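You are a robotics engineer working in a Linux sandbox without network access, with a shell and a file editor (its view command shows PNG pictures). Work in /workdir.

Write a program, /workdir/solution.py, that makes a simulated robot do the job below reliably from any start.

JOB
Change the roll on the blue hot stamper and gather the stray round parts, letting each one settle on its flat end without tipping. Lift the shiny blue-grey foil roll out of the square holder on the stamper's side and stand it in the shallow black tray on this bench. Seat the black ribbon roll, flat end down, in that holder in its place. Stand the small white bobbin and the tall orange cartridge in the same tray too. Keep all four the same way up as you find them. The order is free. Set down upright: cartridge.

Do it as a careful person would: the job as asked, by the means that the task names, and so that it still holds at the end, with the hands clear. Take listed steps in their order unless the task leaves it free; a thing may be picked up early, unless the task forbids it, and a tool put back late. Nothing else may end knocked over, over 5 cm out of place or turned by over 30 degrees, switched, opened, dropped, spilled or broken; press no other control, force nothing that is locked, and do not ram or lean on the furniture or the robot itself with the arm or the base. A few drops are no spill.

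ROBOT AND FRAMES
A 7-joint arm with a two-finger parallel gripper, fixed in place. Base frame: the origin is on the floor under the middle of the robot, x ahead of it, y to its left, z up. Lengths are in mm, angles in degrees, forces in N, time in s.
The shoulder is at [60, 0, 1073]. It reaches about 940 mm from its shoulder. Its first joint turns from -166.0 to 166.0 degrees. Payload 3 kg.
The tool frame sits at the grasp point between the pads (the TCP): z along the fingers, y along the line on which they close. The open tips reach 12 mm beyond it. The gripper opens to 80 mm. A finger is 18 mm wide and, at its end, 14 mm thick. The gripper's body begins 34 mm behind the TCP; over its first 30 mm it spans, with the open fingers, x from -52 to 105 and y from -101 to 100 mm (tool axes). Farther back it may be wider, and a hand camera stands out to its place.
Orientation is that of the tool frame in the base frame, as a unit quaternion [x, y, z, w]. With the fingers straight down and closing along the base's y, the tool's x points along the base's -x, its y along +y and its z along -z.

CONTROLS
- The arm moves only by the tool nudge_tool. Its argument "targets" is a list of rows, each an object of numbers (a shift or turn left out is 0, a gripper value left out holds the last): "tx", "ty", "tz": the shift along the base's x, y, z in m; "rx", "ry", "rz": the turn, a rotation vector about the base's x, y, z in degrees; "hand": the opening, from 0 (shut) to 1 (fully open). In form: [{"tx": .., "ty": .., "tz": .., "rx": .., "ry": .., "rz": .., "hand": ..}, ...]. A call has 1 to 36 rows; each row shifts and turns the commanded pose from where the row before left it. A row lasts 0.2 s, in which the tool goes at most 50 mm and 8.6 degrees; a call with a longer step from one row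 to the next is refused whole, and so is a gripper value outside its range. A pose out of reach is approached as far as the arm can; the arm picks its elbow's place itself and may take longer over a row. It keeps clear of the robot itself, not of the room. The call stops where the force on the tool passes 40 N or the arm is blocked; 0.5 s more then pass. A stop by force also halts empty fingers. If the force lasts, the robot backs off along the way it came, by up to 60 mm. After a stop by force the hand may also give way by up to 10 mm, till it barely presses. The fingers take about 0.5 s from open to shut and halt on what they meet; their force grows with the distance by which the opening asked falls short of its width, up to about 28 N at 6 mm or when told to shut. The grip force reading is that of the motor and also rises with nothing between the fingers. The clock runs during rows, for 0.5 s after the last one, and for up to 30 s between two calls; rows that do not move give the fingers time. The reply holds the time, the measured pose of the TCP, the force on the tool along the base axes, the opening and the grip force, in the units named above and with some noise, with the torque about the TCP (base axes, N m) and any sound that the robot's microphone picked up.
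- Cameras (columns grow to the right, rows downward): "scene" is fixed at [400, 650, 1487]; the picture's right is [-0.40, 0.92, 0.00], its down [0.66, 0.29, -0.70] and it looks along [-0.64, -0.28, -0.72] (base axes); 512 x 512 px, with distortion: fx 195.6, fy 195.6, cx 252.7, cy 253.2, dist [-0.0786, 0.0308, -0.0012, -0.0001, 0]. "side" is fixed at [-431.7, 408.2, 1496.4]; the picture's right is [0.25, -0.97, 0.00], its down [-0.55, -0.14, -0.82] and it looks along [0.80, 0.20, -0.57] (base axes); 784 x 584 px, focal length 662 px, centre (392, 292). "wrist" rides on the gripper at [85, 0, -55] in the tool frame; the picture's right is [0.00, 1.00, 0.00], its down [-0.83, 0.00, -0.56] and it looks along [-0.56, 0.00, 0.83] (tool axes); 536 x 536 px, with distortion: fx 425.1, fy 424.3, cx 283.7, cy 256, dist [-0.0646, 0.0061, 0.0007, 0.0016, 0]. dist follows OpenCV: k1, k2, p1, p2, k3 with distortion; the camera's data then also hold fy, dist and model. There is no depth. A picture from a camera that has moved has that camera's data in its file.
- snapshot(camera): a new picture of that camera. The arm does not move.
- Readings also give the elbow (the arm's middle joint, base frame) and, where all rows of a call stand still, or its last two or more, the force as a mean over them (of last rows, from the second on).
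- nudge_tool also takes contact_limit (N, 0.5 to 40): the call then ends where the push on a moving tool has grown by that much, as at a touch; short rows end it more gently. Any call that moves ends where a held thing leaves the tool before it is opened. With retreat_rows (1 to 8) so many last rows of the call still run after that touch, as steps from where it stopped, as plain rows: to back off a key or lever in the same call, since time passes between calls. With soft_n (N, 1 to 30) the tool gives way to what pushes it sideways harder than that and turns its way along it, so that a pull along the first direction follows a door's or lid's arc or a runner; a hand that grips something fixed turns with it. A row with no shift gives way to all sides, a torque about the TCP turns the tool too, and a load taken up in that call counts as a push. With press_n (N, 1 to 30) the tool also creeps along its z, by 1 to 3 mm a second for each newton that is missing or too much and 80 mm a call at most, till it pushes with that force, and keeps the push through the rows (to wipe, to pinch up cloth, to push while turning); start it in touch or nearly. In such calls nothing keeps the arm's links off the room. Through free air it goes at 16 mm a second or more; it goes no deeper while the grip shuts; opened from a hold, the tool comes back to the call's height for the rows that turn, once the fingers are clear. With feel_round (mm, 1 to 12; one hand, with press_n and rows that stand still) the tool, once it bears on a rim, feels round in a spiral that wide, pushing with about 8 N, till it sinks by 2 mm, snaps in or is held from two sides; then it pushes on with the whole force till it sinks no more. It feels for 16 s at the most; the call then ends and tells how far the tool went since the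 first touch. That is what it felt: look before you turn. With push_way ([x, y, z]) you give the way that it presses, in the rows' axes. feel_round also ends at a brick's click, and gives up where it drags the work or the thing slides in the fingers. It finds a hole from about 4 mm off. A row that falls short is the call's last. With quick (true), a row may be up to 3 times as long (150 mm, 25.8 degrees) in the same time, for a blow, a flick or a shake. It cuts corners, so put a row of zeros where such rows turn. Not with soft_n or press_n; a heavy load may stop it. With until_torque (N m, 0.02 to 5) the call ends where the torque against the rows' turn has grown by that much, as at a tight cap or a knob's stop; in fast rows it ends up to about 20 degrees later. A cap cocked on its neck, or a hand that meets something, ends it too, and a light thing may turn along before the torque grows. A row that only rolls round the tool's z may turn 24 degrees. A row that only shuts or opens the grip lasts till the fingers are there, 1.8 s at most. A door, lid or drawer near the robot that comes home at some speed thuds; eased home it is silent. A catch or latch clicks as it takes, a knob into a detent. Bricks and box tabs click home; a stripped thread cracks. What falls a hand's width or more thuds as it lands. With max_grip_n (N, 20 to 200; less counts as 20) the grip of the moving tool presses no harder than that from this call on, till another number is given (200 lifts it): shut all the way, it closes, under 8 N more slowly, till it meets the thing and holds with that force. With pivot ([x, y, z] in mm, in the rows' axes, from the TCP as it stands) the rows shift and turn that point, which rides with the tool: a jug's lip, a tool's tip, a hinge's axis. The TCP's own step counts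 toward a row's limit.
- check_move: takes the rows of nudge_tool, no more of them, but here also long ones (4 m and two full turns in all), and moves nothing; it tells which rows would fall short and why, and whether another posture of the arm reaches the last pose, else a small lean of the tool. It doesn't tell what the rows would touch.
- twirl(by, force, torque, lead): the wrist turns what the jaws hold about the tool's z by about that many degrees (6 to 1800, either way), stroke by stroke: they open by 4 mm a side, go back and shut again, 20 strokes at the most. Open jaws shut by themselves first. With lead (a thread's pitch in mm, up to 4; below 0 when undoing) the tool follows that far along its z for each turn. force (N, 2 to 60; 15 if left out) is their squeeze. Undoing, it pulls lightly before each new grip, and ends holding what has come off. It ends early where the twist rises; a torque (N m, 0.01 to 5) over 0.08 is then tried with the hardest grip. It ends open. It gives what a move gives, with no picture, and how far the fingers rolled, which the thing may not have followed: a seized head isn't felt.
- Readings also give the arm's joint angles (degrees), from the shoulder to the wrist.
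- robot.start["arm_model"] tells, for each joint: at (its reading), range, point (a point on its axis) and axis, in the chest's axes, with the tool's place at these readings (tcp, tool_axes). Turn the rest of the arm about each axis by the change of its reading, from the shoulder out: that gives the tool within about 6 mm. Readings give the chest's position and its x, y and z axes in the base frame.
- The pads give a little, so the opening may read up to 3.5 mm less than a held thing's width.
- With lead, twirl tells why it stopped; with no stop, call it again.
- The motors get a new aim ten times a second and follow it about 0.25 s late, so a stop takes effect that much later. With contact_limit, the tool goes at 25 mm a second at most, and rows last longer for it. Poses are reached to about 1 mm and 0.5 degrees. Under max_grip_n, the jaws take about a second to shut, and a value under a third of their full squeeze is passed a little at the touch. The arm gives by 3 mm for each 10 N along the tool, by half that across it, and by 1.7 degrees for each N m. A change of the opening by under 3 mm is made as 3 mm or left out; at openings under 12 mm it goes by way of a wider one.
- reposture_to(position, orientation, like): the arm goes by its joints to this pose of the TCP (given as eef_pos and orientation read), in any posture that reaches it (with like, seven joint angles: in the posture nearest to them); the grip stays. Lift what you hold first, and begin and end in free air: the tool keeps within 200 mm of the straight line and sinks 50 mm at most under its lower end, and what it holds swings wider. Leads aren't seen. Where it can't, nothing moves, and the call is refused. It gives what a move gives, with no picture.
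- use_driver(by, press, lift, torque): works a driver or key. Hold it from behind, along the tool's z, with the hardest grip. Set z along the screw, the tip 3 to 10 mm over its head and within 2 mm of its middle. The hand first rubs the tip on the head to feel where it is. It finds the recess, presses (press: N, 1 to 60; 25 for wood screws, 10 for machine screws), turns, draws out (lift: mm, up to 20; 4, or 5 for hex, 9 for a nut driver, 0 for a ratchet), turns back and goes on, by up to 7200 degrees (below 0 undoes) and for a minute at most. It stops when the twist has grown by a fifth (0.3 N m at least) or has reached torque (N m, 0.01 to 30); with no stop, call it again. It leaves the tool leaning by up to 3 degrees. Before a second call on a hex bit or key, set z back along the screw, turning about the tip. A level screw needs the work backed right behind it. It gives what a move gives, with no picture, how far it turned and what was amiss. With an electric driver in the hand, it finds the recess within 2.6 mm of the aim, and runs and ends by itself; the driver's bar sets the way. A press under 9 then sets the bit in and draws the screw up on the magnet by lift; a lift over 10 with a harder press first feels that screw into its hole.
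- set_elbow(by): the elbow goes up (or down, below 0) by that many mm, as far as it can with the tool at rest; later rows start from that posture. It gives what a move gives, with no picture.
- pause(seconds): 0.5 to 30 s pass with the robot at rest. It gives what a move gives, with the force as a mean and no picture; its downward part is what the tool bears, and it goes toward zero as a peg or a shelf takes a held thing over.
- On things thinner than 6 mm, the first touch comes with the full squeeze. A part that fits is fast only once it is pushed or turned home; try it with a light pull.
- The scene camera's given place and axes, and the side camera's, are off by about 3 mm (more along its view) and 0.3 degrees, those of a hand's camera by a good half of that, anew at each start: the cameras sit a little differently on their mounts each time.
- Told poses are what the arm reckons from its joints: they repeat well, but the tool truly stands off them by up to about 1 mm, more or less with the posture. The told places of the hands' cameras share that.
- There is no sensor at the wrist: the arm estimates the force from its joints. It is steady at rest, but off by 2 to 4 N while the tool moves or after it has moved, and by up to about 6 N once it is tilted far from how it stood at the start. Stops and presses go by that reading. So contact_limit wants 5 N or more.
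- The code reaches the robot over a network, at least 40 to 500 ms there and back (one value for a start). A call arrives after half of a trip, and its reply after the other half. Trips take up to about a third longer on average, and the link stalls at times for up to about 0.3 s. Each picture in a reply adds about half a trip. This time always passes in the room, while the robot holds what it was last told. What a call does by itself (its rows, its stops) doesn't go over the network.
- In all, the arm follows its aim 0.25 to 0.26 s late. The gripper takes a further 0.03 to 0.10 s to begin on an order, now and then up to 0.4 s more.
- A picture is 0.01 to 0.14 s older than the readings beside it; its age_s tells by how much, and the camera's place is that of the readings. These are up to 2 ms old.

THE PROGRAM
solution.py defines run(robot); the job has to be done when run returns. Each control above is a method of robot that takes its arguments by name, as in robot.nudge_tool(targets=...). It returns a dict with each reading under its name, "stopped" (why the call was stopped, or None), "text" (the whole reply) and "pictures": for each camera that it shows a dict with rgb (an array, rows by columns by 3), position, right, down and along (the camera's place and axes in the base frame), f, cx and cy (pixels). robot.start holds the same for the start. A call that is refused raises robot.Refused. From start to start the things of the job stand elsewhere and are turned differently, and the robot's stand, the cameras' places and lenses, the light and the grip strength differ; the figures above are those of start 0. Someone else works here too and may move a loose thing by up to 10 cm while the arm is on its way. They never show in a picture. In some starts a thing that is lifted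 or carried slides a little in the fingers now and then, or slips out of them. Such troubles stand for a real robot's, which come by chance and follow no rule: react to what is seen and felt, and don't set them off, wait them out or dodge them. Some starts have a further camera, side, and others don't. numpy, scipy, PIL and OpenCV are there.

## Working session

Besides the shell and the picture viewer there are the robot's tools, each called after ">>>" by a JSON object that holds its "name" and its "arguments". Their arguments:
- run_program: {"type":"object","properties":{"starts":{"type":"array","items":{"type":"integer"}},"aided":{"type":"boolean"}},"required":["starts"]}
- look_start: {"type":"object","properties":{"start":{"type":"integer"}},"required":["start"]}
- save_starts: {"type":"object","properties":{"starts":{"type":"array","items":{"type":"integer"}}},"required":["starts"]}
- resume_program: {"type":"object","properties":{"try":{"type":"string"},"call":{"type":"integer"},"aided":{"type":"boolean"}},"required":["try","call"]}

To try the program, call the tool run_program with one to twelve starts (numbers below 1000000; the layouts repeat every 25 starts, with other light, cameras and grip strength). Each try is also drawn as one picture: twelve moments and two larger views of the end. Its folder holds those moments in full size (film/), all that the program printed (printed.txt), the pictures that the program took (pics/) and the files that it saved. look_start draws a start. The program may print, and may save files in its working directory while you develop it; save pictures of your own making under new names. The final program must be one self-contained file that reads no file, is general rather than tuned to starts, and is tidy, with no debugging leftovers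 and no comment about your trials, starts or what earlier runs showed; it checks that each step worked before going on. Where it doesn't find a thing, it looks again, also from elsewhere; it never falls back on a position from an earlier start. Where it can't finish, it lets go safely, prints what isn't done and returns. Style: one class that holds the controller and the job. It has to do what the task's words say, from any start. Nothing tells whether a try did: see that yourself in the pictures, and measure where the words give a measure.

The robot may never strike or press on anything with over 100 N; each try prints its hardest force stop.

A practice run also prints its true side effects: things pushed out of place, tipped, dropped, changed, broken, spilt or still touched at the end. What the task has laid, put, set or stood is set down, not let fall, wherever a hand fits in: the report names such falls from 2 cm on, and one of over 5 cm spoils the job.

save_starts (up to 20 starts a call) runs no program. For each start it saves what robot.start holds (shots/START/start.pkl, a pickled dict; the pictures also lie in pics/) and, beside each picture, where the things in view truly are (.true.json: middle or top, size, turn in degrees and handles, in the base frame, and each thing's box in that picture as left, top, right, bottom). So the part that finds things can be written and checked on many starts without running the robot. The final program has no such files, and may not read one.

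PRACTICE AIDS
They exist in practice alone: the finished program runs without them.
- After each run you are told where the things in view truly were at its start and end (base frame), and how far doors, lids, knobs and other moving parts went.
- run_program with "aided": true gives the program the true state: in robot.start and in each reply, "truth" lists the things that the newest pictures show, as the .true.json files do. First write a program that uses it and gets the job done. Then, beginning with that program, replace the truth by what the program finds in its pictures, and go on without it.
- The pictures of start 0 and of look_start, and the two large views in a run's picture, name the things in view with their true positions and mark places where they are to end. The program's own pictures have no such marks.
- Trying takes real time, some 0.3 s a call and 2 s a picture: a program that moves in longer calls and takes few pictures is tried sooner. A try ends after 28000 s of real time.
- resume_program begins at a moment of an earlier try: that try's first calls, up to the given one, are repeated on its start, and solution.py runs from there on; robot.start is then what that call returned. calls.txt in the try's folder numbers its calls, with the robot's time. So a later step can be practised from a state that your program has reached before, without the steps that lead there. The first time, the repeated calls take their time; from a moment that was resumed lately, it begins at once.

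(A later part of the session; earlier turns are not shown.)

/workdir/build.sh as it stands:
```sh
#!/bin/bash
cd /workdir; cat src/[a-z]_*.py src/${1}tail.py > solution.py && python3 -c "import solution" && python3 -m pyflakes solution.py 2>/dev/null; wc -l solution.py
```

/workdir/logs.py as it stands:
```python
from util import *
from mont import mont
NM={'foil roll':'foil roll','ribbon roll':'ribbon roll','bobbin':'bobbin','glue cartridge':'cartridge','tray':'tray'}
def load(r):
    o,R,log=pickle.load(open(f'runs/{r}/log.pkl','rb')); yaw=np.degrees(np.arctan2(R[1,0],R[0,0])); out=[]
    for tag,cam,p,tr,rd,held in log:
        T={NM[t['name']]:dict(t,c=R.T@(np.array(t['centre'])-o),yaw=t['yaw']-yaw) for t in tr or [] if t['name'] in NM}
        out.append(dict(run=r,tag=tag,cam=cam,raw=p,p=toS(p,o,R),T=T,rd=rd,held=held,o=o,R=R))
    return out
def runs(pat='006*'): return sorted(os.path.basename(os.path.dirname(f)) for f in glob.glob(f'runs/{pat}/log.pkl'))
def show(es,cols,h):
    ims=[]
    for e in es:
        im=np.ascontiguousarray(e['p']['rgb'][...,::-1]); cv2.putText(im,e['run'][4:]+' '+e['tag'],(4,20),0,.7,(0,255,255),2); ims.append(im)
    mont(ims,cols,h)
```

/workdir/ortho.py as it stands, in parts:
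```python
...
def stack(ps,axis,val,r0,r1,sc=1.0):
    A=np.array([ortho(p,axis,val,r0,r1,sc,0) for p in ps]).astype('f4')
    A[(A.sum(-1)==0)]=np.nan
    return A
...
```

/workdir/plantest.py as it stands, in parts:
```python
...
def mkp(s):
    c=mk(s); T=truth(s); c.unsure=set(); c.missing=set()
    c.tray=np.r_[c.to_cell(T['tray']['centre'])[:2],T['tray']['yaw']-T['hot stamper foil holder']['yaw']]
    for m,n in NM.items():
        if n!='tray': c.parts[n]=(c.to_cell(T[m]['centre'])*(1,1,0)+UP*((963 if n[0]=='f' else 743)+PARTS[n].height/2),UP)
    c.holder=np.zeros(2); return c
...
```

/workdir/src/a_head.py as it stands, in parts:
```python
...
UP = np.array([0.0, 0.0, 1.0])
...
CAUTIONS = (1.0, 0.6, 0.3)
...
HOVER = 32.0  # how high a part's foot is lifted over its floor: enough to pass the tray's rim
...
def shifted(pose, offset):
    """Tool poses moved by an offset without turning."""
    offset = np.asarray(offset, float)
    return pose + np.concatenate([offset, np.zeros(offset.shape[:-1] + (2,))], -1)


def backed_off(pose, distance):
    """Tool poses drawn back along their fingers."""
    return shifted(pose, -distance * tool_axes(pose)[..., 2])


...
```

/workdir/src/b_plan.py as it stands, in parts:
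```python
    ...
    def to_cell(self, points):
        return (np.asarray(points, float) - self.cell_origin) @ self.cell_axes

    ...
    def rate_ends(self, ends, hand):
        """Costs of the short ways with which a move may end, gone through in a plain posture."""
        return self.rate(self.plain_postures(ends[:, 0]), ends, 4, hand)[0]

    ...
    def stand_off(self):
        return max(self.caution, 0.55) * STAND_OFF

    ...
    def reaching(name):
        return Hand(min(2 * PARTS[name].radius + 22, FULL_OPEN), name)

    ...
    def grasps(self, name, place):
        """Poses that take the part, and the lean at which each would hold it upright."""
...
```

```bash
cd /workdir && cat src/f_parts.py src/g_look.py
```

```text
    # ------------------------------------------------------------------ finding the parts

    @staticmethod
    def behind_drums(eye, points, drums):
        """Which points the cylinders round the z axis hide from the eye."""
        ray = eye - points + 1e-6
        flat = ray[..., 0] ** 2 + ray[..., 1] ** 2
        nearest = -(ray[..., 0] * points[..., 0] + ray[..., 1] * points[..., 1]) / flat
        miss = points[..., 0] ** 2 + points[..., 1] ** 2 - nearest ** 2 * flat
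        hidden = np.zeros(flat.shape, bool)
        for radius, low, high in drums:
            chord = np.sqrt(np.maximum((radius - 0.3) ** 2 - miss, 0) / flat)
            ends = [(level - points[..., 2]) / ray[..., 2] for level in (low + 0.3, high - 0.3)]
            enter = np.maximum(np.maximum(nearest - chord, np.minimum(*ends)), 0)
            hidden |= enter < np.minimum(nearest + chord, np.maximum(*ends))
        return hidden

    @staticmethod
    def part_frames(axes):
        """Rotation matrices whose rows are two directions across each axis, and the axis."""
        side = np.cross(axes, (0.6, 0.48, 0.64))
        side /= np.linalg.norm(side, axis=-1, keepdims=True)
        return np.stack([side, np.cross(axes, side), axes], -2)

    @staticmethod
    def circles(rings, count):
        """Points and unit tangents on circles (radius, level) round the z axis."""
        angles = np.arange(count) * 2 * np.pi / count
        spokes = np.stack([np.cos(angles), np.sin(angles), 0 * angles], -1)
        points = np.reshape([radius * spokes + level * UP for radius, level in rings], (-1, 3))
        return points, np.tile(np.cross(UP, spokes), (len(rings), 1))

    def outline(self, view, name, middles, axes, count):
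        """Points on a part's edges for a batch of poses, their tangents, and which face the eye."""
        part, frames = PARTS[name], self.part_frames(axes)
        eye = np.einsum("nij,nj->ni", frames, self.to_cell(view.eye) - middles)[:, None]
        rings = [(radius, level) for radius, *levels in part.drums for level in levels]
        rings += [(radius, end * part.height / 2) for radius in part.core for end in (-1, 1)]
        rims, rim_tangents = self.circles(rings, count)
        flanks = np.array([(radius, level, side) for radius, low, high in part.drums for side in (-1, 1)
                           for level in np.arange(low + 4, high, 100 / count)])
        graze = np.arccos(np.minimum(flanks[:, 0] / np.hypot(eye[..., 0], eye[..., 1]), 1))
        angles = np.arctan2(eye[..., 1], eye[..., 0]) + flanks[:, 2] * graze
        sides = np.stack([flanks[:, 0] * np.cos(angles), flanks[:, 0] * np.sin(angles),
                          flanks[:, 1] + 0 * angles], -1)
        points = np.concatenate([np.broadcast_to(rims, (len(middles), *rims.shape)), sides], 1)
        tangents = np.vstack([rim_tangents, np.tile(UP, (len(flanks), 1))])
        weights = 1.0 * ~self.behind_drums(eye, points, part.drums)
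        distance = np.linalg.norm(eye, axis=-1)
        weights[:, len(rims):] *= np.hypot(eye[..., 0], eye[..., 1]) / distance
        # An end that is seen edge on shows its near rim and nothing else.
        radii = np.hypot(rims[:, 0], rims[:, 1])
        near_rim = ((eye - rims)[..., :2] * rims[:, :2]).sum(-1) > 0
        near_rim &= radii > max(part.core, default=0) + 1
        weights[:, :len(rims)] *= np.clip(4 * abs(eye[..., 2] - rims[:, 2]) / distance, near_rim, 1)
        return middles[:, None] + points @ frames, tangents @ frames, weights

    def colour_spots(self, view, name, middles, axes):
        """For each colour of a part, the points that show it and which of them face the eye."""
        part, frames = PARTS[name], self.part_frames(axes)
        if part.colour:
            rings = [(0.8 * radius, (low + high + end * 0.7 * (high - low)) / 2)
                     for radius, low, high in part.drums for end in (-1, 1)]
            points = middles[:, None] + self.circles(rings, 6)[0] @ frames
            yield part.colour, points, np.ones(points.shape[:2])
        if part.core:
            sight = self.to_cell(view.eye) - middles
            rise = (sight * axes).sum(-1, keepdims=True)
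            ends = middles + np.sign(rise) * part.height / 2 * axes
            points = ends[:, None] + self.circles([(np.mean(part.core), 0)], 12)[0] @ frames
            facing = abs(rise) - part.height / 2 > 0.25 * np.linalg.norm(sight, axis=-1, keepdims=True)
            yield "tan", points, np.ones(points.shape[:2]) * facing

    def part_match(self, view, name, middles, axes, blur, rough=False):
        """For poses of a part: the share of it in sight, and how well its edges and colours agree.

        Unless rough, the poses lie close together and the first tells what is in sight.
        """
        def in_sight(points):
            return 1.0 if rough else self.in_sight(view, points[0], name)

        points, tangents, facing = self.outline(view, name, middles, axes, 10 if rough else 24)
        weights = facing * in_sight(points)
        edges = (self.edge_match(view, points, tangents, blur) * weights).sum(1) / (weights.sum(1) + 1)
        colours = []
        for colour, points, spots in self.colour_spots(view, name, middles, axes):
            spots = spots * in_sight(points)
            found = self.lookup(view.colours[colour], self.project(view, points))
            colours.append(((found * spots).sum(1) + 0.7) / (spots.sum(1) + 1))
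        return weights.sum(1) / (facing.sum(1) + 1e-6), edges, np.mean(colours, 0)

    def fit_part(self, view, name, middle, axis, spread, rise=0.0, tilt=0.0):
        """The pose of a part near a guess that suits the picture best."""
        across = self.part_frames(axis)[:2]
        ranges = np.array([spread, spread, rise, tilt, tilt])
        free = np.eye(5)[ranges > 0]

        def poses(trials):
            trials = trials @ free
            axes = axis + np.radians(trials[:, 3:]) @ across
            return middle + trials[:, :3], axes / np.linalg.norm(axes, axis=1, keepdims=True)

        def score(trials, blur):
            _, edges, colour = self.part_match(view, name, *poses(trials), blur)
            return edges + 0.5 * colour - 0.02 * ((trials / (free @ ranges)) ** 2).sum(1)

        best = poses(self.climb(score, np.zeros(len(free)), free @ ranges, spread / 3)[None])
        return Sighting(*(value[0] for value in (*best, *self.part_match(view, name, *best, 0.8))))

    def floor_under(self, points, margin=0.0):
        """Height of the bench or the tray's floor at these points."""
        inside = self.tray is not None and (np.abs(self.to_tray(points)) < TRAY_HALF + margin).all(-1)
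        return np.where(inside, TRAY_FLOOR, BENCH_Z) + 0 * points[..., 0]

    def resting_poses(self, view, name, lying):
        """Poses on the bench in which the part could stand or lie, where no bare bench is seen."""
        part, step = PARTS[name], 8 if lying else 5
        middles = np.array(np.meshgrid(np.arange(*BENCH[:2], step), np.arange(*BENCH[2:4], step), 0.0))
        middles = middles.reshape(3, -1).T
        middles[:, 2] = self.floor_under(middles) + (part.radius if lying else part.height / 2)
        shown = middles + (0 if lying else part.height / 2) * UP
        pixels = self.project(view, shown[None])
        keep = self.in_picture(view, shown[None])[0] & (self.room_distance(middles, name) > 8)
        if lying and part.colour == "black":
            keep &= self.floor_under(middles, part.radius) == BENCH_Z
        elif lying:
            keep &= self.lookup(view.colours["black"], pixels)[0] < 0.5
        if part.colour and not part.core:
            keep &= self.lookup(view.colours[part.colour], pixels)[0] > 0.1
        elif not lying:
            keep &= self.lookup(view.colours["green"], pixels)[0] < 0.9
        middles = middles[keep][self.in_sight(view, shown[keep], name)]
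        angles = np.arange(0, 360 if name == "cartridge" else 180, 15.0)
        axes = turn_z(angles)[..., 0] if lying else UP[None]
        return np.repeat(middles, len(axes), 0), np.tile(axes, (len(middles), 1))

    def scan_part(self, view, name, lying=False):
        """The best matches for a part anywhere in the picture."""
        middles, axes = self.resting_poses(view, name, lying)
        if not len(middles):
            return []
        scores = []
        for i in range(0, len(middles), 4000):
            _, edges, colour = self.part_match(view, name, middles[i:i + 4000], axes[i:i + 4000], 3, True)
            scores.extend(edges + colour)
        scores, sightings = np.array(scores), []
        while len(sightings) < 4 and scores.max() > 0.5:
            i = scores.argmax()
            scores[(np.linalg.norm(middles - middles[i], axis=1) < 15) & (axes @ axes[i] > 0.8)] = 0
            sightings.append(self.fit_part(view, name, middles[i], axes[i], 6, 4, 12 * lying))
        return sightings

    # ------------------------------------------------------------------ finding the tray

    @staticmethod
    def tray_ring(inset, level):
        corners = np.array([(1, 1), (-1, 1), (-1, -1), (1, -1), (1, 1)]) * (TRAY_HALF - inset)
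        corners = np.c_[corners, np.full(5, level)]
        return list(zip(corners, corners[1:]))

    @staticmethod
    def on_tray(trays, points):
        """Points of the tray's frame in the cell frame, for a batch of trays."""
        return points @ turn_z(-trays[:, 2]) + (trays * (1, 1, 0))[:, None]

    def tray_darkness(self, view, trays):
        """How much blacker the picture is just inside these trays than just outside them."""
        inside, outside = (
            self.lookup(view.colours["black"], self.project(view, self.on_tray(trays, points))).mean(1)
            for points, _ in (self.dashes(self.tray_ring(inset, 755), 5) for inset in (7, -15)))
        return inside - 0.7 * outside

    def fit_tray(self, view, tray, spread):
        """The tray near a guess, the shares of its two pairs of walls in sight, and their match."""
        eye = self.to_cell(view.eye)
        local_eye = np.r_[(eye[:2] - tray[:2]) @ turn_z(tray[2])[:2, :2], eye[2]]
        segments = [(rim if (rim[0] + rim[1])[:2] @ (local_eye - rim[0])[:2] < 0 else foot)
                    for rim, foot in zip(self.tray_ring(0, TRAY_TOP), self.tray_ring(0, BENCH_Z))]
        points, tangents = self.dashes(segments, 16)
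        shown = self.in_sight(view, self.on_tray(tray[None], points)[0], "tray")
        shares = [2 * (shown & (abs(tangents[:, i]) > 0.5)).mean() for i in (0, 1)]
        if not shown.any():
            return tray, shares, 0.0

        def match(trials, blur):
            return self.edge_match(view, self.on_tray(trials, points[shown]),
                                   tangents[shown] @ turn_z(-trials[:, 2]), blur).mean(1)

        def score(trials, blur):
            inner = self.on_tray(trials, points[shown] * (0.96, 0.96, 1))
            outer = self.on_tray(trials, points[shown] * (1.04, 1.04, 1))
            contrast = np.subtract(*(self.lookup(view.colours["black"], self.project(view, ring)).mean(1)
                                     for ring in (inner, outer)))
            return match(trials, blur) + contrast - 0.02 * (((trials - tray) / spread) ** 2).sum(1)

        best = self.climb(score, tray, (spread, spread, spread / 1.5), spread / 3)
        return best, shares, (score(best[None], 1.2)[0]) / 2

    def scan_tray(self, view):
        """The best match for the tray anywhere in the picture, or None."""
        grid = np.array(np.meshgrid(np.arange(*BENCH[:2], 12), np.arange(*BENCH[2:4], 12), 755.0))
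        grid = grid.reshape(3, -1).T
        green = self.lookup(view.colours["green"], self.project(view, grid[None]))[0]
        grid = grid[(self.bench_room(grid) > 45) & (green < 0.9)]
        trays = np.array([(x, y, heading) for x, y, _ in grid for heading in range(0, 180, 10)], float)
        scores = np.concatenate([self.tray_darkness(view, batch) for batch in np.array_split(trays, 10)])
        best = trays[scores.argmax()]
        if scores.max() < 0.2:
            return None
        fits = [self.fit_tray(view, self.fit_tray(view, best + (0, 0, turn), 14)[0], 4) for turn in (0, 90)]
        return max(fits, key=lambda fit: fit[2])

    # ------------------------------------------------------------------ keeping track

    def held_pose(self):
        middle, axis = self.hold
        return self.pose()[:3] + self.tool_rotation() @ middle, self.tool_rotation() @ axis

    def lose(self, name):
        self.unsure.add(name)
        self.missing.add(name)

    def confirm(self, name):
        self.unsure.discard(name)
        self.missing.discard(name)

    def slide_in(self, view):
        """By how much the held part has clearly slid down, judged by the edges that lie across."""
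        middle, axis = self.held_pose()
        ahead, drops = (grid.ravel() for grid in np.mgrid[-2:3, -12:42])
        middles = middle + np.outer(ahead, turn_z(self.pose()[3])[:, 0]) - np.outer(drops, UP)
        points, tangents, weights = self.outline(view, self.held, middles, 0 * middles + axis, 24)
        weights *= (1 - tangents[..., 2] ** 2) * self.in_picture(view, points)
        weights *= ~self.behind_fingers(view, points.reshape(-1, 3)).reshape(weights.shape)
        scores = (self.edge_match(view, points, tangents, 0.6) * weights).sum(1) / (weights.sum(1) + 4)
        # The fingers close a little farther when a part has slid down to their tips.
        at_tips, self.grip = self.reading["grip_width"] < self.grip - 0.7, self.reading["grip_width"]
        if at_tips:
            return drops[np.argmax(scores - (drops < 8))]
        clear = scores.max() > max(scores[abs(drops) < 3].max() + 0.12, 0.3)
        return drops[scores.argmax()] if clear else 0

    def follow_held(self, view):
        """Take note where the held part has clearly slid or turned in the fingers."""
        name, (middle, axis) = self.held, self.held_pose()
        middle = middle - self.slide_in(view) * UP
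        straight = self.fit_part(view, name, middle, axis, 2.5, 2.5)
        turned = self.fit_part(view, name, middle, axis, 7, 7, 18)
        if turned.edges > max(straight.edges + 0.2, 0.65):
            middle, axis = turned.middle, turned.axis
        self.parts[name] = (middle, axis)
        self.hold = self.hold_at(self.parts[name], self.pose())

    def follow_tray(self, view):
        """Check the tray's place, and search the picture for it if it is not there."""
        def is_good(fit):
            return fit and min(fit[1]) > 0.5 and fit[2] > 0.52

        fit = None if self.tray is None else self.fit_tray(view, self.tray, 5)
        if fit and max(fit[1]) > 0.3 and fit[2] < 0.3:
            self.lose("tray")
        if "tray" in self.missing and not is_good(fit):
            fit = self.scan_tray(view)
        if is_good(fit):
            self.tray = fit[0] if "tray" in self.missing else (self.tray + fit[0]) / 2
            self.confirm("tray")

    def at_rest(self, name, middle, axis):
        """The pose nearest to this one in which the part stands or lies on its floor."""
        floor = HOLDER_FLOOR if middle[2] > HOLDER[4] else self.floor_under(middle)
        if axis[2] > 0.7:
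            return np.r_[middle[:2], floor + PARTS[name].height / 2], UP
        return np.r_[middle[:2], floor + PARTS[name].radius], np.r_[axis[:2] / np.hypot(*axis[:2]), 0]

    def note(self, name, seen):
        """Record a sighting; a part that is all but at rest on a floor is taken to be so."""
        middle, axis = self.at_rest(name, seen.middle, seen.axis)
        resting = axis @ seen.axis > 0.993 and abs(middle - seen.middle)[2] < 6
        self.parts[name] = (middle, axis) if resting else (seen.middle, seen.axis)
        self.confirm(name)

    def refit(self, view, name, spread, may_lean):
        """The part near its known place: at rest on its floor, unless it clearly leans."""
        middle, axis = self.at_rest(name, *self.parts[name])
        seen = self.fit_part(view, name, middle, axis, spread, 4, 0 if axis[2] else 8)
        if may_lean and seen.edges < 0.75:
            leaning = self.fit_part(view, name, *self.parts[name], spread, 12, 22)
            if leaning.edges > max(seen.edges + 0.15, 0.6):
                return leaning
        return seen

    def follow_part(self, view, name, wanted):
        """Check that a part is where it was; tell whether it was seen there."""
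        middle, axis = self.parts[name]
        if self.part_match(view, name, middle[None], axis[None], 1)[0][0] < 0.5:
            return False
        seen = self.refit(view, name, 7, wanted or 0 != axis[2] != 1)
        sight = self.to_cell(view.eye) - middle
        steep = sight[2] > 0.7 * np.linalg.norm(sight)
        if seen.edges > 0.65 or (seen.edges > 0.42 and seen.colour > 0.6):
            news = name in self.unsure or np.linalg.norm((seen.middle - middle)[:2]) > 3
            if wanted or (steep and news):
                self.note(name, seen)
            return True
        if seen.share > 0.6 and (seen.edges < 0.25 or seen.colour < 0.4 or steep):
            self.lose(name)
        return False

    def search_part(self, view, name):
        """Search the picture for a part; one that was seen before may also have fallen over."""
        sightings = self.scan_part(view, name)
        if name in self.parts:
            sightings += [*self.scan_part(view, name, lying=True), self.refit(view, name, 15, True)]
        others = [other for other in self.parts if other not in self.missing]
        sightings = [seen for seen in sightings
                     if seen.share > 0.6 and seen.edges > 0.5 and seen.colour > 0.62
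                     and seen.edges + seen.colour > 1.3
                     and all(self.part_distance(other, seen.middle[None])[0] > 8 for other in others)]
        if not sightings:
            return False
        seen = max(sightings, key=lambda seen: seen.edges + seen.colour + 0.1 * seen.axis[2])
        if name != "cartridge" and seen.axis[2] < 0.3:
            # Both ends look alike: the top is taken to be the one toward which it toppled.
            seen = seen._replace(axis=seen.axis * np.copysign(1, seen.axis @ (seen.middle - self.parts[name][0])))
        self.note(name, seen)
        return True

    def take_in(self, view, wanted=None):
        """Bring what is known up to date; tell whether the wanted part was seen."""
        if self.held:
            self.parts[self.held] = self.held_pose()
            self.follow_held(view)
        self.follow_tray(view)
        seen = {name for name in list(self.parts)
                if name != self.held and self.follow_part(view, name, name == wanted)}
        seen |= {name for name in reversed(PARTS)
                 if name in self.missing - seen and self.search_part(view, name)}
        return wanted in seen

    def look(self, wanted=None):
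        return self.take_in(self.snapshot(), wanted)

    def view_from(self, target, distance):
        """Aim the hand's camera at a point and take a picture; None if there is no way to."""
        try:
            poses, _ = self.cautiously(self.plan_view, [(np.array(target, float), distance)])
            self.travel(poses)
        except Setback:
            return None
        if not self.held and self.reading["grip_width"] < FULL_OPEN - 5:
            self.set_opening(FULL_OPEN)
        view = self.snapshot()
        self.vain_eyes.append(self.to_cell(view.eye))
        return view

    def inspect(self, spot, wanted=None):
        view = self.view_from(*spot)
        if view:
            self.take_in(view, wanted)

    def survey(self):
        """Look over the bench, and then from elsewhere, till all things have been seen."""
        self.vain_eyes = []
        self.inspect(OVERVIEW)
        for name in 2 * list(self.parts):
            if name in self.unsure:
                self.inspect((self.parts[name][0], 280), name)
        self.missing |= self.unsure
        for spot in (*SEARCH_VIEWS, OVERVIEW):
            if self.unsure:
                self.inspect(spot)
```

```bash
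cd /workdir && cat src/h_job.py src/tail.py src/devtail.py chk.sh plantest.py
```

```text
    # ------------------------------------------------------------------ the job

    def in_holder(self, name):
        return name in self.parts and np.linalg.norm(self.parts[name][0] - HOLDER[5] * UP) < 45

    def is_done(self, name):
        if name not in self.parts or self.tray is None or name in {self.held, *self.fallen}:
            return False
        middle, axis = self.parts[name]
        foot = middle[2] - PARTS[name].height / 2
        if GOALS[name] == "holder":
            return axis[2] == 1 and self.in_holder(name) and abs(foot - HOLDER_FLOOR) < 1
        return axis[2] == 1 and self.fits_in_tray(name, middle) and abs(foot - TRAY_FLOOR) < 1

    def pending(self):
        return [name for name in PARTS if not self.is_done(name)]

    def ready(self):
        """The parts that can be moved now, those with the fewest setbacks first."""
        names = [name for name in self.pending()
                 if name not in self.unsure and self.setbacks[name] < MOST_SETBACKS
                 and "tray" not in self.unsure
                 and not (GOALS[name] == "holder" and self.in_holder("foil roll"))]
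        return sorted(names, key=lambda name: self.setbacks[name] // 3)

    def choose(self):
        """A part to move and the way to it: straight to its goal, or else to a better place."""
        self.raise_elbow()
        names = self.ready()
        way, (name, _) = self.cautiously(
            self.plan_fetch, [(name, GOALS[name]) for name in names],
            [(name, "bench") for name in names],
            [(name, "side") for name in names if self.parts[name][1][2] < 0.7])
        return name, way.poses

    def still_clear(self, poses, hand):
        """Whether a planned way, from its present pose on, still keeps a part of its margins."""
        planned, self.caution = self.caution, self.caution - 0.5
        poses = np.array(poses)
        poses[:, 3] += self.pose()[3] - self.near_pose(poses[0])[3]
        clear = self.is_clear(poses[1:], [hand] * len(poses))
        self.caution = planned
        return clear

    def close_in(self, name, poses):
        """Go on to a planned grasp in stages, following the part; return the poses as corrected."""
        for stage, share in enumerate((0.55, 0.85, 1.0, 1.0)):
            before, axis = self.parts[name]
            seen = self.look(name)
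            if name in self.unsure or not (seen or stage):
                self.unsure.add(name)
                raise Setback(f"the {name} is not where it was")
            shift = self.parts[name][0] - before
            if np.linalg.norm(shift) > 12 or axis @ self.parts[name][1] < 0.985:
                raise Setback(f"the {name} has moved")
            if stage and np.linalg.norm(shift) < 3:
                self.parts[name], shift = (before, axis), np.zeros(3)
            if self.holder is None and self.in_holder(name):
                self.holder = self.parts[name][0][:2]
            poses = shifted(poses, shift)
            goal = poses[0] + share * (poses[1] - poses[0])
            if stage == 3 and not shift.any():
                break
            if not self.still_clear([poses[0], goal, poses[1]], self.reaching(name)):
                raise Setback(f"the way to the {name} is too tight")
            if self.creep(goal, 5, 9):
                self.bad_grasps.append(poses[1])
                raise Setback(f"the hand met something on its way to the {name}")
        return poses

    def fetch(self, name, poses):
        """Take the part and lift it clear; put it back if the grip has become poor."""
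        self.set_opening(self.reaching(name).opening)
        self.travel(poses[:-2])
        try:
            before, grasp, lifted = self.close_in(name, poses[-3:])
            self.set_opening(0, max_grip_n=GRIP_FORCE)
            if not -8 < self.reading["grip_width"] - 2 * PARTS[name].radius < 3:
                self.set_opening(self.reaching(name).opening)
                self.bad_grasps.append(grasp)
                self.unsure.add(name)
                raise Setback(f"the fingers missed the {name}")
        except Setback:
            self.creep(poses[-3], 5, 12)
            raise
        placing = self.parts[name]
        hold = self.hold_at(placing, self.pose())
        self.held, self.hold, self.grip = name, hold, self.reading["grip_width"]
        self.creep(lifted, 4, 20)
        self.check_hold()
        self.look()
        if np.linalg.norm(self.hold[0] - hold[0]) > 6 and self.setbacks[name] < MOST_SETBACKS - 4:
            self.creep(grasp, 1.5, 6)
            self.check_hold()
            self.let_go(placing, before)
            raise Setback(f"the {name} slid in the fingers and was put back")

    def spot_is_good(self, name, place, foot):
        if place == "holder":
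            return True
        in_tray = "tray" not in self.unsure and self.fits_in_tray(name, foot, TRAY_WALL + 3)
        return self.gaps(name, foot[None, :2])[0] > 3 and (in_tray or place != "tray")

    def let_down(self, name, place, foot):
        """Lower the held part till it bears on the floor of its place; return the way back out."""
        if place == "holder" and self.holder_misses:
            foot = foot + turn_z(135.0 * self.holder_misses) @ (3, 0, 0)
        for last in (False, True):
            self.look()
            hover, down, away = self.setting_down(name, place, self.hold, [foot], [self.pose()[3]])[0]
            if not self.spot_is_good(name, place, foot):
                raise Setback(f"the place for the {name} has changed")
            if not self.still_clear([hover, down, away], self.releasing(name)):
                raise Setback(f"the way down for the {name} is too tight")
            if last:
                break
            self.creep(shifted(down, 18 * UP), 3, 8)
            self.check_hold()
        touched = self.creep(shifted(down, -9 * UP), 1.0, 6)
        self.check_hold()
        if not touched or self.pose()[2] - down[2] > (8 if place == "holder" else 12):
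            self.holder_misses += place == "holder"
            self.creep(hover, 4, 20)
            raise Setback(f"the {name} did not come to rest on its place")
        return away

    def deliver(self, places):
        """Carry the held part to the first of the places that can be reached, and set it down."""
        name = self.held
        (way, foot), (_, place) = self.cautiously(self.plan_carry,
                                                  *([(name, place)] for place in places))
        route = way.poses[:-2]
        self.travel(route[:2])
        for i in range(2, len(route)):
            self.look()
            if not self.still_clear(route[i - 1:], self.hand_now()):
                raise Setback(f"the way for the {name} is no longer clear")
            self.travel(route[i - 1:i + 1])
        away = self.let_down(name, place, foot)
        self.fallen.discard(name)
        self.let_go(self.at_rest(name, *self.held_pose()), away)
        self.look(name)

    def let_go(self, placing, away):
        """Open the fingers and draw them back."""
        name, self.held = self.held, None
        self.parts[name] = placing
        self.unsure.add(name)
        self.set_opening(self.releasing(name).opening)
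        self.creep(away, 5, 12)

    def let_go_anyhow(self):
        """Set the held part down on the bench, or failing that on whatever is under it."""
        try:
            self.deliver(("bench", "side", "tray"))
        except Setback:
            for _ in range(6):
                if not self.held or self.creep(shifted(self.pose(), -60 * UP), 2, 6):
                    break
            if self.held:
                self.let_go(self.held_pose(), backed_off(self.pose(), 50))

    def step(self):
        """Move one part, or go on with the one that is held, and then look round."""
        names = [self.held] if self.held else self.ready()
        try:
            if not self.held:
                name, poses = self.choose()
                names = [name]
                self.fetch(name, poses)
            self.deliver((GOALS[self.held], "bench", "side"))
            self.setbacks[names[0]] += not self.is_done(names[0])
        except Setback as setback:
            print(f"Setback: {setback}.")
            for name in names:
                self.setbacks[name] += 1
            if self.held and self.setbacks[self.held] >= MOST_SETBACKS - 2:
                self.let_go_anyhow()
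        if not self.held or "tray" in self.unsure:
            self.survey()

    def run(self):
        try:
            self.find_cell()
            if self.unsure:
                self.survey()
            checked = False
            for _ in range(MOST_STEPS):
                if self.held or self.ready():
                    self.step()
                    checked = False
                elif checked:
                    break
                else:
                    self.unsure.update(PARTS, ["tray"])
                    self.survey()
                    checked = True
            if self.held:
                self.let_go_anyhow()
        except Setback as setback:
            print(f"Stopped: {setback}.")
        for name in PARTS:
            if not self.is_done(name):
                print(f"Not done: the {name} has not been set in the {GOALS[name]}.")
            elif name in self.unsure:
                print(f"Not confirmed: the {name} was set in the {GOALS[name]} but not seen there again.")
        if not self.pending():
            print("Done: the ribbon roll is in the holder and the other three stand in the tray.")


def run(robot):
    RollChanger(robot).run()


class Dev(RollChanger):
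    NM={'foil roll':'foil roll','ribbon roll':'ribbon roll','bobbin':'bobbin','glue cartridge':'cartridge','tray':'tray'}
    def say(self,tag):
        r=self.reading
        print(f"{r['time_s']:.1f} {tag} {self.pose().round(1)} F{r['force']} w{r['grip_width']} {(r.get('stopped') or '')[:70]}")
    def snapshot(self,camera='wrist'):
        import inspect
        tag=[f.function for f in inspect.stack() if f.function in('close_in','fetch','let_down','deliver','survey','find_cell')][0]
        r=self.robot.snapshot(camera=camera); self.truth=r.get('truth') or []
        self.log.append((f'{tag} {len(self.log)}',camera,r['pictures'][camera],r.get('truth'),{k:v for k,v in self.reading.items() if k not in('truth','pictures','text')},self.held))
        self.states.append(dict(parts=dict(self.parts),tray=self.tray,unsure=set(self.unsure),missing=set(self.missing),fallen=set(self.fallen),grip=self.grip,hold=self.hold,held=self.held,cell_origin=self.cell_origin,cell_axes=self.cell_axes,camera_shift=self.camera_shift,camera_turn=self.camera_turn,holder=self.holder))
        self.say(f'pic{len(self.log)-1} {tag}')
        return self.make_view(r['pictures'][camera],camera)
    def take_in(self,view,wanted=None):
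        hold=self.hold; out=super().take_in(view,wanted); s=''
        for t in self.truth:
            n=self.NM.get(t['name'])
            if n:
                c=self.to_cell(t['centre']); last=self.last.get(n); self.last[n]=c
                if last is not None and n!=self.held and np.linalg.norm(c-last)>6 and n!=self.lastheld: print('   TRUTH MOVED',n,last.round(),c.round(),t.get('tilt'))
                if n=='tray': e=None if self.tray is None else np.linalg.norm(self.tray[:2]-c[:2])
                else: e=np.linalg.norm(self.parts[n][0]-c) if n in self.parts else None
                s+=f" {n[:3]}={'?' if e is None else '%.1f'%e}"+(f"/t{t['tilt']}" if t.get('tilt',0)>1 else '')
        if not self.held or self.lastheld!=self.held: self.lastheld=self.held
        print('   ',out,'unsure',[n[:3]+'!'*(n in self.missing) for n in sorted(self.unsure)],s, ('HOLD CHANGED %s %s'%((self.hold[0]-hold[0]).round(1),np.degrees(np.cross(hold[1],self.hold[1])[1]).round(1))) if self.held and (np.linalg.norm(hold[0]-self.hold[0])>1.5 or hold[1]@self.hold[1]<.9995) else '')
        return out
    def cautiously(self,planner,*ch):
        out=super().cautiously(planner,*ch)
        if planner.__name__!='plan_view' or self.caution<1: print('plan',planner.__name__,out[1],self.caution)
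        return out
    def nudge(self,rows,**o):
        out=super().nudge(rows,**o)
        if out: self.say('stop')
        return out
def run(robot):
    import sys,pickle; out=sys.stdout; sys.stdout=open('dbg.txt','w',buffering=1); np.set_printoptions(suppress=True)
    c=Dev(robot); c.log=[]; c.states=[]; c.last={}; c.lastheld=None; c.truth=[]
    try: c.run()
    finally:
        h=[t for t in robot.start.get('truth',[]) if t['name']=='hot stamper foil holder']
        o,R=(np.array([*h[0]['top'][:2],0.]),turn_z(h[0]['yaw'])) if h else (c.cell_origin,c.cell_axes)
        print('cell err',c.to_cell(o),c.to_cell(o+R@[400,-200,0])-[400,-200,0],'holder',c.holder)
        pickle.dump((o,R,c.log),open('log.pkl','wb')); pickle.dump(c.states,open('states.pkl','wb'))
#!/bin/bash
cd /workdir; for d in runs/$1*; do echo "== $d $(grep -E '^[0-9.]+ ' $d/dbg.txt | tail -1 | cut -d' ' -f1)s $(grep -c ' pic' $d/dbg.txt)pics"; grep -nE "Setback|plan.* 0\.[0-9]|'bench'|MOVED|HOLD|Stopped|Not |Trace|rror" $d/dbg.txt | sed 's/foi=.*HOLD/HOLD/' | cut -c1-150 | head -${2:-12}; done
from dev import *
def mkp(s):
    c=mk(s); T=truth(s); c.unsure=set(); c.missing=set()
    c.tray=np.r_[c.to_cell(T['tray']['centre'])[:2],T['tray']['yaw']-T['hot stamper foil holder']['yaw']]
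    for m,n in NM.items():
        if n!='tray': c.parts[n]=(c.to_cell(T[m]['centre'])*(1,1,0)+UP*((963 if n[0]=='f' else 743)+PARTS[n].height/2),UP)
    c.holder=np.zeros(2); return c
def go(c,way):
    path=np.concatenate([np.linspace(a,b,30)[1:] for a,b in zip(way,way[1:])])
    q,F=c.follow(c.joints()[None],path[None]); F=F[0,-1,7]
    c.reading=dict(c.reading,**{'joint angles':q[0,-1],'eef_pos':c.cell_axes@F[:3,3]+c.cell_origin,'orientation':Rotation.from_matrix(c.cell_axes@F[:3,:3]).as_quat()})
def move(c):
    c.reading=dict(c.reading,grip_width=80); c.vain_eyes=[]; c.raise_elbow=lambda:0
    try: go(c,c.cautiously(c.plan_view,[(np.array(OVERVIEW[0],float),OVERVIEW[1])])[0])
    except Setback: print('noview')
    n,w=c.choose(); k=c.caution; go(c,w); g=w[-2]
    c.held,c.hold=n,c.hold_at(c.parts[n],g)
    try: (w2,foot),(_,place)=c.cautiously(c.plan_carry,*([(n,p)] for p in (GOALS[n],'bench','side')))
    finally: c.held=None
    go(c,w2.poses); q=w2.poses[-2]; c.parts[n]=c.at_rest(n,q[:3]+tool_axes(q)@c.hold[0],tool_axes(q)@c.hold[1]); p=w2.poses[:-2]
    ft=[(q[:3]+tool_axes(q)@(c.hold[0]-c.hold[1]*PARTS[n].height/2))[2]-743 for q in p]
    return f' {n[:3]}>{place[0]}'+(f' C{k},{c.caution}' if min(k,c.caution)<1 else '')+f' l{g[4]:.0f}'+(f'>{q[4]:.0f}' if abs(q[4]-g[4])>1 else '')+' h'+','.join('%.0f'%f for f in ft[1:-1])+'|'
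if __name__=='__main__':
  for s in eval(sys.argv[1]):
    c=mkp(s); t=time.time(); out=f'{s}:'
    for k in range(8):
        if not c.ready(): break
        try: out+=move(c)
        except Setback as e: out+=f' X({e})'
    print(out,'LEFT' if c.pending() else '',f'{time.time()-t:.0f}s',flush=True)
```

```bash
cd /workdir && ./build.sh dev && export OMP_NUM_THREADS=1 && (timeout 560 python3 plantest.py 'range(0,13)' > /tmp/p1.txt 2>&1 & timeout 560 python3 plantest.py 'range(13,25)' > /tmp/p2.txt 2>&1; wait); cat /tmp/p1.txt /tmp/p2.txt
```

```text
1669 solution.py
0: foi>t l30 h259,47| rib>h l20 h55,273| bob>t l-10 h38,44| car>t l25 h38,41|  15s
1: foi>t l-50 h260,131| rib>h l-50 h98,264| bob>t l-20 h38,48| car>t l5 h37,44|  15s
2: foi>t l35 h257,59| rib>h l-50 h258| bob>t l5 h39,47| car>t l-15 h37,41|  19s
3: foi>t l40 h265,45| rib>h l45 h44,232| bob>t l-15 h38,50| car>t l50 h36,39|  14s
4: foi>t l40 h252,46| bob>t l-5 h37,40| rib>h l-50 h42,38,251| car>t l15 h36,45|  21s
5: foi>t l40 h266,243| rib>h l-50 h140,278| bob>t l0 h39,45| car>t l-10 h38,39|  16s
6: foi>t l-55 h265,42| rib>h l-50 h102,264| bob>t l-5 h36,42| car>t l25 h38,39|  13s
7: foi>t l40 h262,53| rib>h l50 h73,267| bob>t l10 h38,47| car>t l-10 h39,46|  14s
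8: foi>t l35 h258,86| rib>h l40 h142,268| bob>t l10 h37,46| car>t l-5 h36,44|  12s
9: foi>t l35 h265,46| rib>h l35 h41,263| bob>t l0 h36,42| car>t l10 h48,55|  14s
10: foi>t l40 h261,41| rib>h l40 h119,271| bob>t l-30 h42,42| car>t l-15 h38,41|  14s
11: foi>t l35 h264,123| rib>h l35 h44,269| bob>t l-10 h40,47| car>t l-5 h38,45|  15s
12: foi>t l30 h265,53| bob>t l-20 h37,46| rib>h l-60 h36,38,199| car>t C0.6,1.0 l-40 h40,44|  18s
13: foi>t l40 h263,50| rib>h l50 h86,223| bob>t l20 h38,47| car>t l-5 h41,46|  15s
14: foi>t l40 h263,45| rib>h l-50 h40,257| bob>t l-25 h33,43| car>t l-15 h36,46|  16s
15: foi>t l35 h265,44| rib>h l20 h94,264| bob>t l-5 h38,45| car>t l40 h37,40|  20s
16: foi>t l-50 h255,161| rib>h l-50 h39,257| bob>t l20 h39,47| car>t l0 h37,40|  15s
17: foi>t l40 h262,56| rib>h l35 h44,243| bob>t l-25 h43,38| car>t l-20 h34,45|  15s
18: foi>t l35 h257,48| rib>h l-50 h39,40,258| bob>t l10 h37,44| car>t l-45 h38,39|  15s
19: foi>t l35 h257,173| rib>h C1.0,0.6 l-50 h39,226| bob>t l0 h40,46| car>t l-30 h44,38|  14s
20: foi>t l-50 h260,139| rib>h l-55 h44,247| car>t l30 h40,45| X(no way to the bobbin) X(no way to the bobbin) X(no way to the bobbin) X(no way to the bobbin) X(no way to the bobbin) LEFT 19s
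21: foi>t l35 h259,44| rib>h l-50 h35,274| bob>t l-10 h38,39| car>t l-10 h39,45|  13s
22: foi>t l35 h259,48| rib>h l-50 h206,271| bob>t l-10 h38,43| car>t l25 h37,43|  14s
23: foi>t l30 h272,52| bob>t l-15 h43,47| car>t l15 h37,40| rib>h C0.3,1.0 l30 h46,228|  15s
24: foi>t l35 h261,41| bob>t l15 h41,43| car>t l25 h39,43| X(no clear way) X(no clear way) rib>b C0.3,0.3 l35 h44,40| rib>h l30 h40,257|  41s
```

```bash
cd /workdir && cat dev.py && export OMP_NUM_THREADS=1 && cat > /tmp/l20.py <<'E'
import sys; sys.path.insert(0,'/workdir')
from plantest import *
for s,n in ((20,'bobbin'),(24,'ribbon roll'),(23,'ribbon roll')):
    c=mkp(s); print(s,{k:v[0].round() for k,v in c.parts.items()},c.tray.round(),'shoulder',c.to_cell(c.shoulder).round())
    for c.caution in CAUTIONS:
        g,l=c.grasps(n,'tray')
        ends=np.stack([backed_off(g,c.stand_off()),g,shifted(g,max(c.caution,.6)*HOVER*UP)],1)
        costs=c.rate_ends(ends,c.reaching(n))
        ok=np.isfinite(costs); print(c.caution,ok.sum(),len(ok)); print(np.c_[g[ok][:,3:],costs[ok]][np.argsort(costs[ok])[:8]].round(1).tolist())
E
python3 /tmp/l20.py
```

```text
import sys,time
from logs import *
PARTSRC=sorted(glob.glob('src/[a-z]_*.py'))
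exec(compile(''.join(open(f).read() for f in PARTSRC),'sol','exec'))
np.set_printoptions(suppress=True,precision=1,linewidth=170)
class Rb: pass
_field=[]
def mk(s,true=True):
    r=Rb(); r.start=start(s)
    if _field: RollChanger.distance_field=lambda s:_field[0]
    c=RollChanger(r); _field[:]=[c.field]
    if true: c.cell_origin,c.cell_axes=cell(s)
    return c
def edgeim(v,rgb):
    m=np.clip(np.linalg.norm(v.edges[0],axis=-1),0,1)[...,None]
    return (rgb[...,::-1]*0.35*(1-m)+255*m).astype('u1')
COL=dict(green=(0,160,0),blue=(255,0,0),tan=(90,130,170),orange=(0,140,255),white=(255,255,255),black=(0,0,0))
def colim(v):
    im=np.full(v.edges[0].shape[:2]+(3,),(150,0,150),'u1')
    for k in ('black','green','blue','white','tan','orange'): im[v.colours[k]>.5]=COL[k]
    return im
def calib(c):
    c.reading=c.robot.start; c.camera_shift,c.camera_turn=np.zeros(3),np.eye(3)
    return c.calibrate(c.make_view(c.robot.start['pictures']['wrist'],'wrist'))
def runviews(r,tags=None):
    s=int(r.split('start')[1]); c=mk(s); calib(c)
    for e in load(r):
        if e['cam']=='wrist' and (tags is None or e['tag'].split()[0] in tags):
            c.reading=e['rd']; c.held=e['held']; yield c,c.make_view(e['raw'],'wrist'),e
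def startviews(ss):
    for s in ss:
        c=mk(s); calib(c); yield c,c.make_view(c.robot.start['pictures']['wrist'],'wrist'),None
20 {'foil roll': array([  0.,   0., 983.]), 'ribbon roll': array([ 515., -257.,  763.]), 'bobbin': array([339., -63., 759.]), 'cartridge': array([207., 141., 796.])} [ 196. -107.    1.] shoulder [ 280. -730. 1073.]
1.0 0 972
[]
0.6 0 972
[]
0.3 2 972
[[0.0, -45.0, 1.7], [0.0, -40.0, 1.7]]
24 {'foil roll': array([  0.,   0., 983.]), 'ribbon roll': array([ 561., -246.,  763.]), 'bobbin': array([147., -39., 759.]), 'cartridge': array([130.,  79., 796.])} [ 119. -245.  161.] shoulder [ 580. -530. 1073.]
1.0 0 972
[]
0.6 2 972
[[290.0, -5.0, 3.2], [300.0, -5.0, 4.2]]
0.3 5 972
[[130.0, -35.0, 2.2], [310.0, 35.0, 2.2], [290.0, -5.0, 2.4], [290.0, -10.0, 2.5], [300.0, -5.0, 3.1]]
23 {'foil roll': array([  0.,   0., 983.]), 'ribbon roll': array([ 471., -244.,  763.]), 'bobbin': array([ 313., -169.,  759.]), 'cartridge': array([245.,  32., 796.])} [ 171. -231.  -12.] shoulder [ 580. -530. 1073.]
1.0 0 972
[]
0.6 12 972
[[70.0, -30.0, 1.3], [70.0, -25.0, 1.3], [70.0, -35.0, 1.4], [80.0, -40.0, 1.4], [70.0, -20.0, 1.5], [250.0, 35.0, 1.5], [260.0, 40.0, 1.5], [250.0, 30.0, 1.7]]
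0.3 18 972
[[70.0, -30.0, 1.1], [70.0, -25.0, 1.1], [70.0, -35.0, 1.1], [80.0, -40.0, 1.1], [260.0, 40.0, 1.2], [70.0, -20.0, 1.2], [250.0, 35.0, 1.2], [250.0, 30.0, 1.4]]
```

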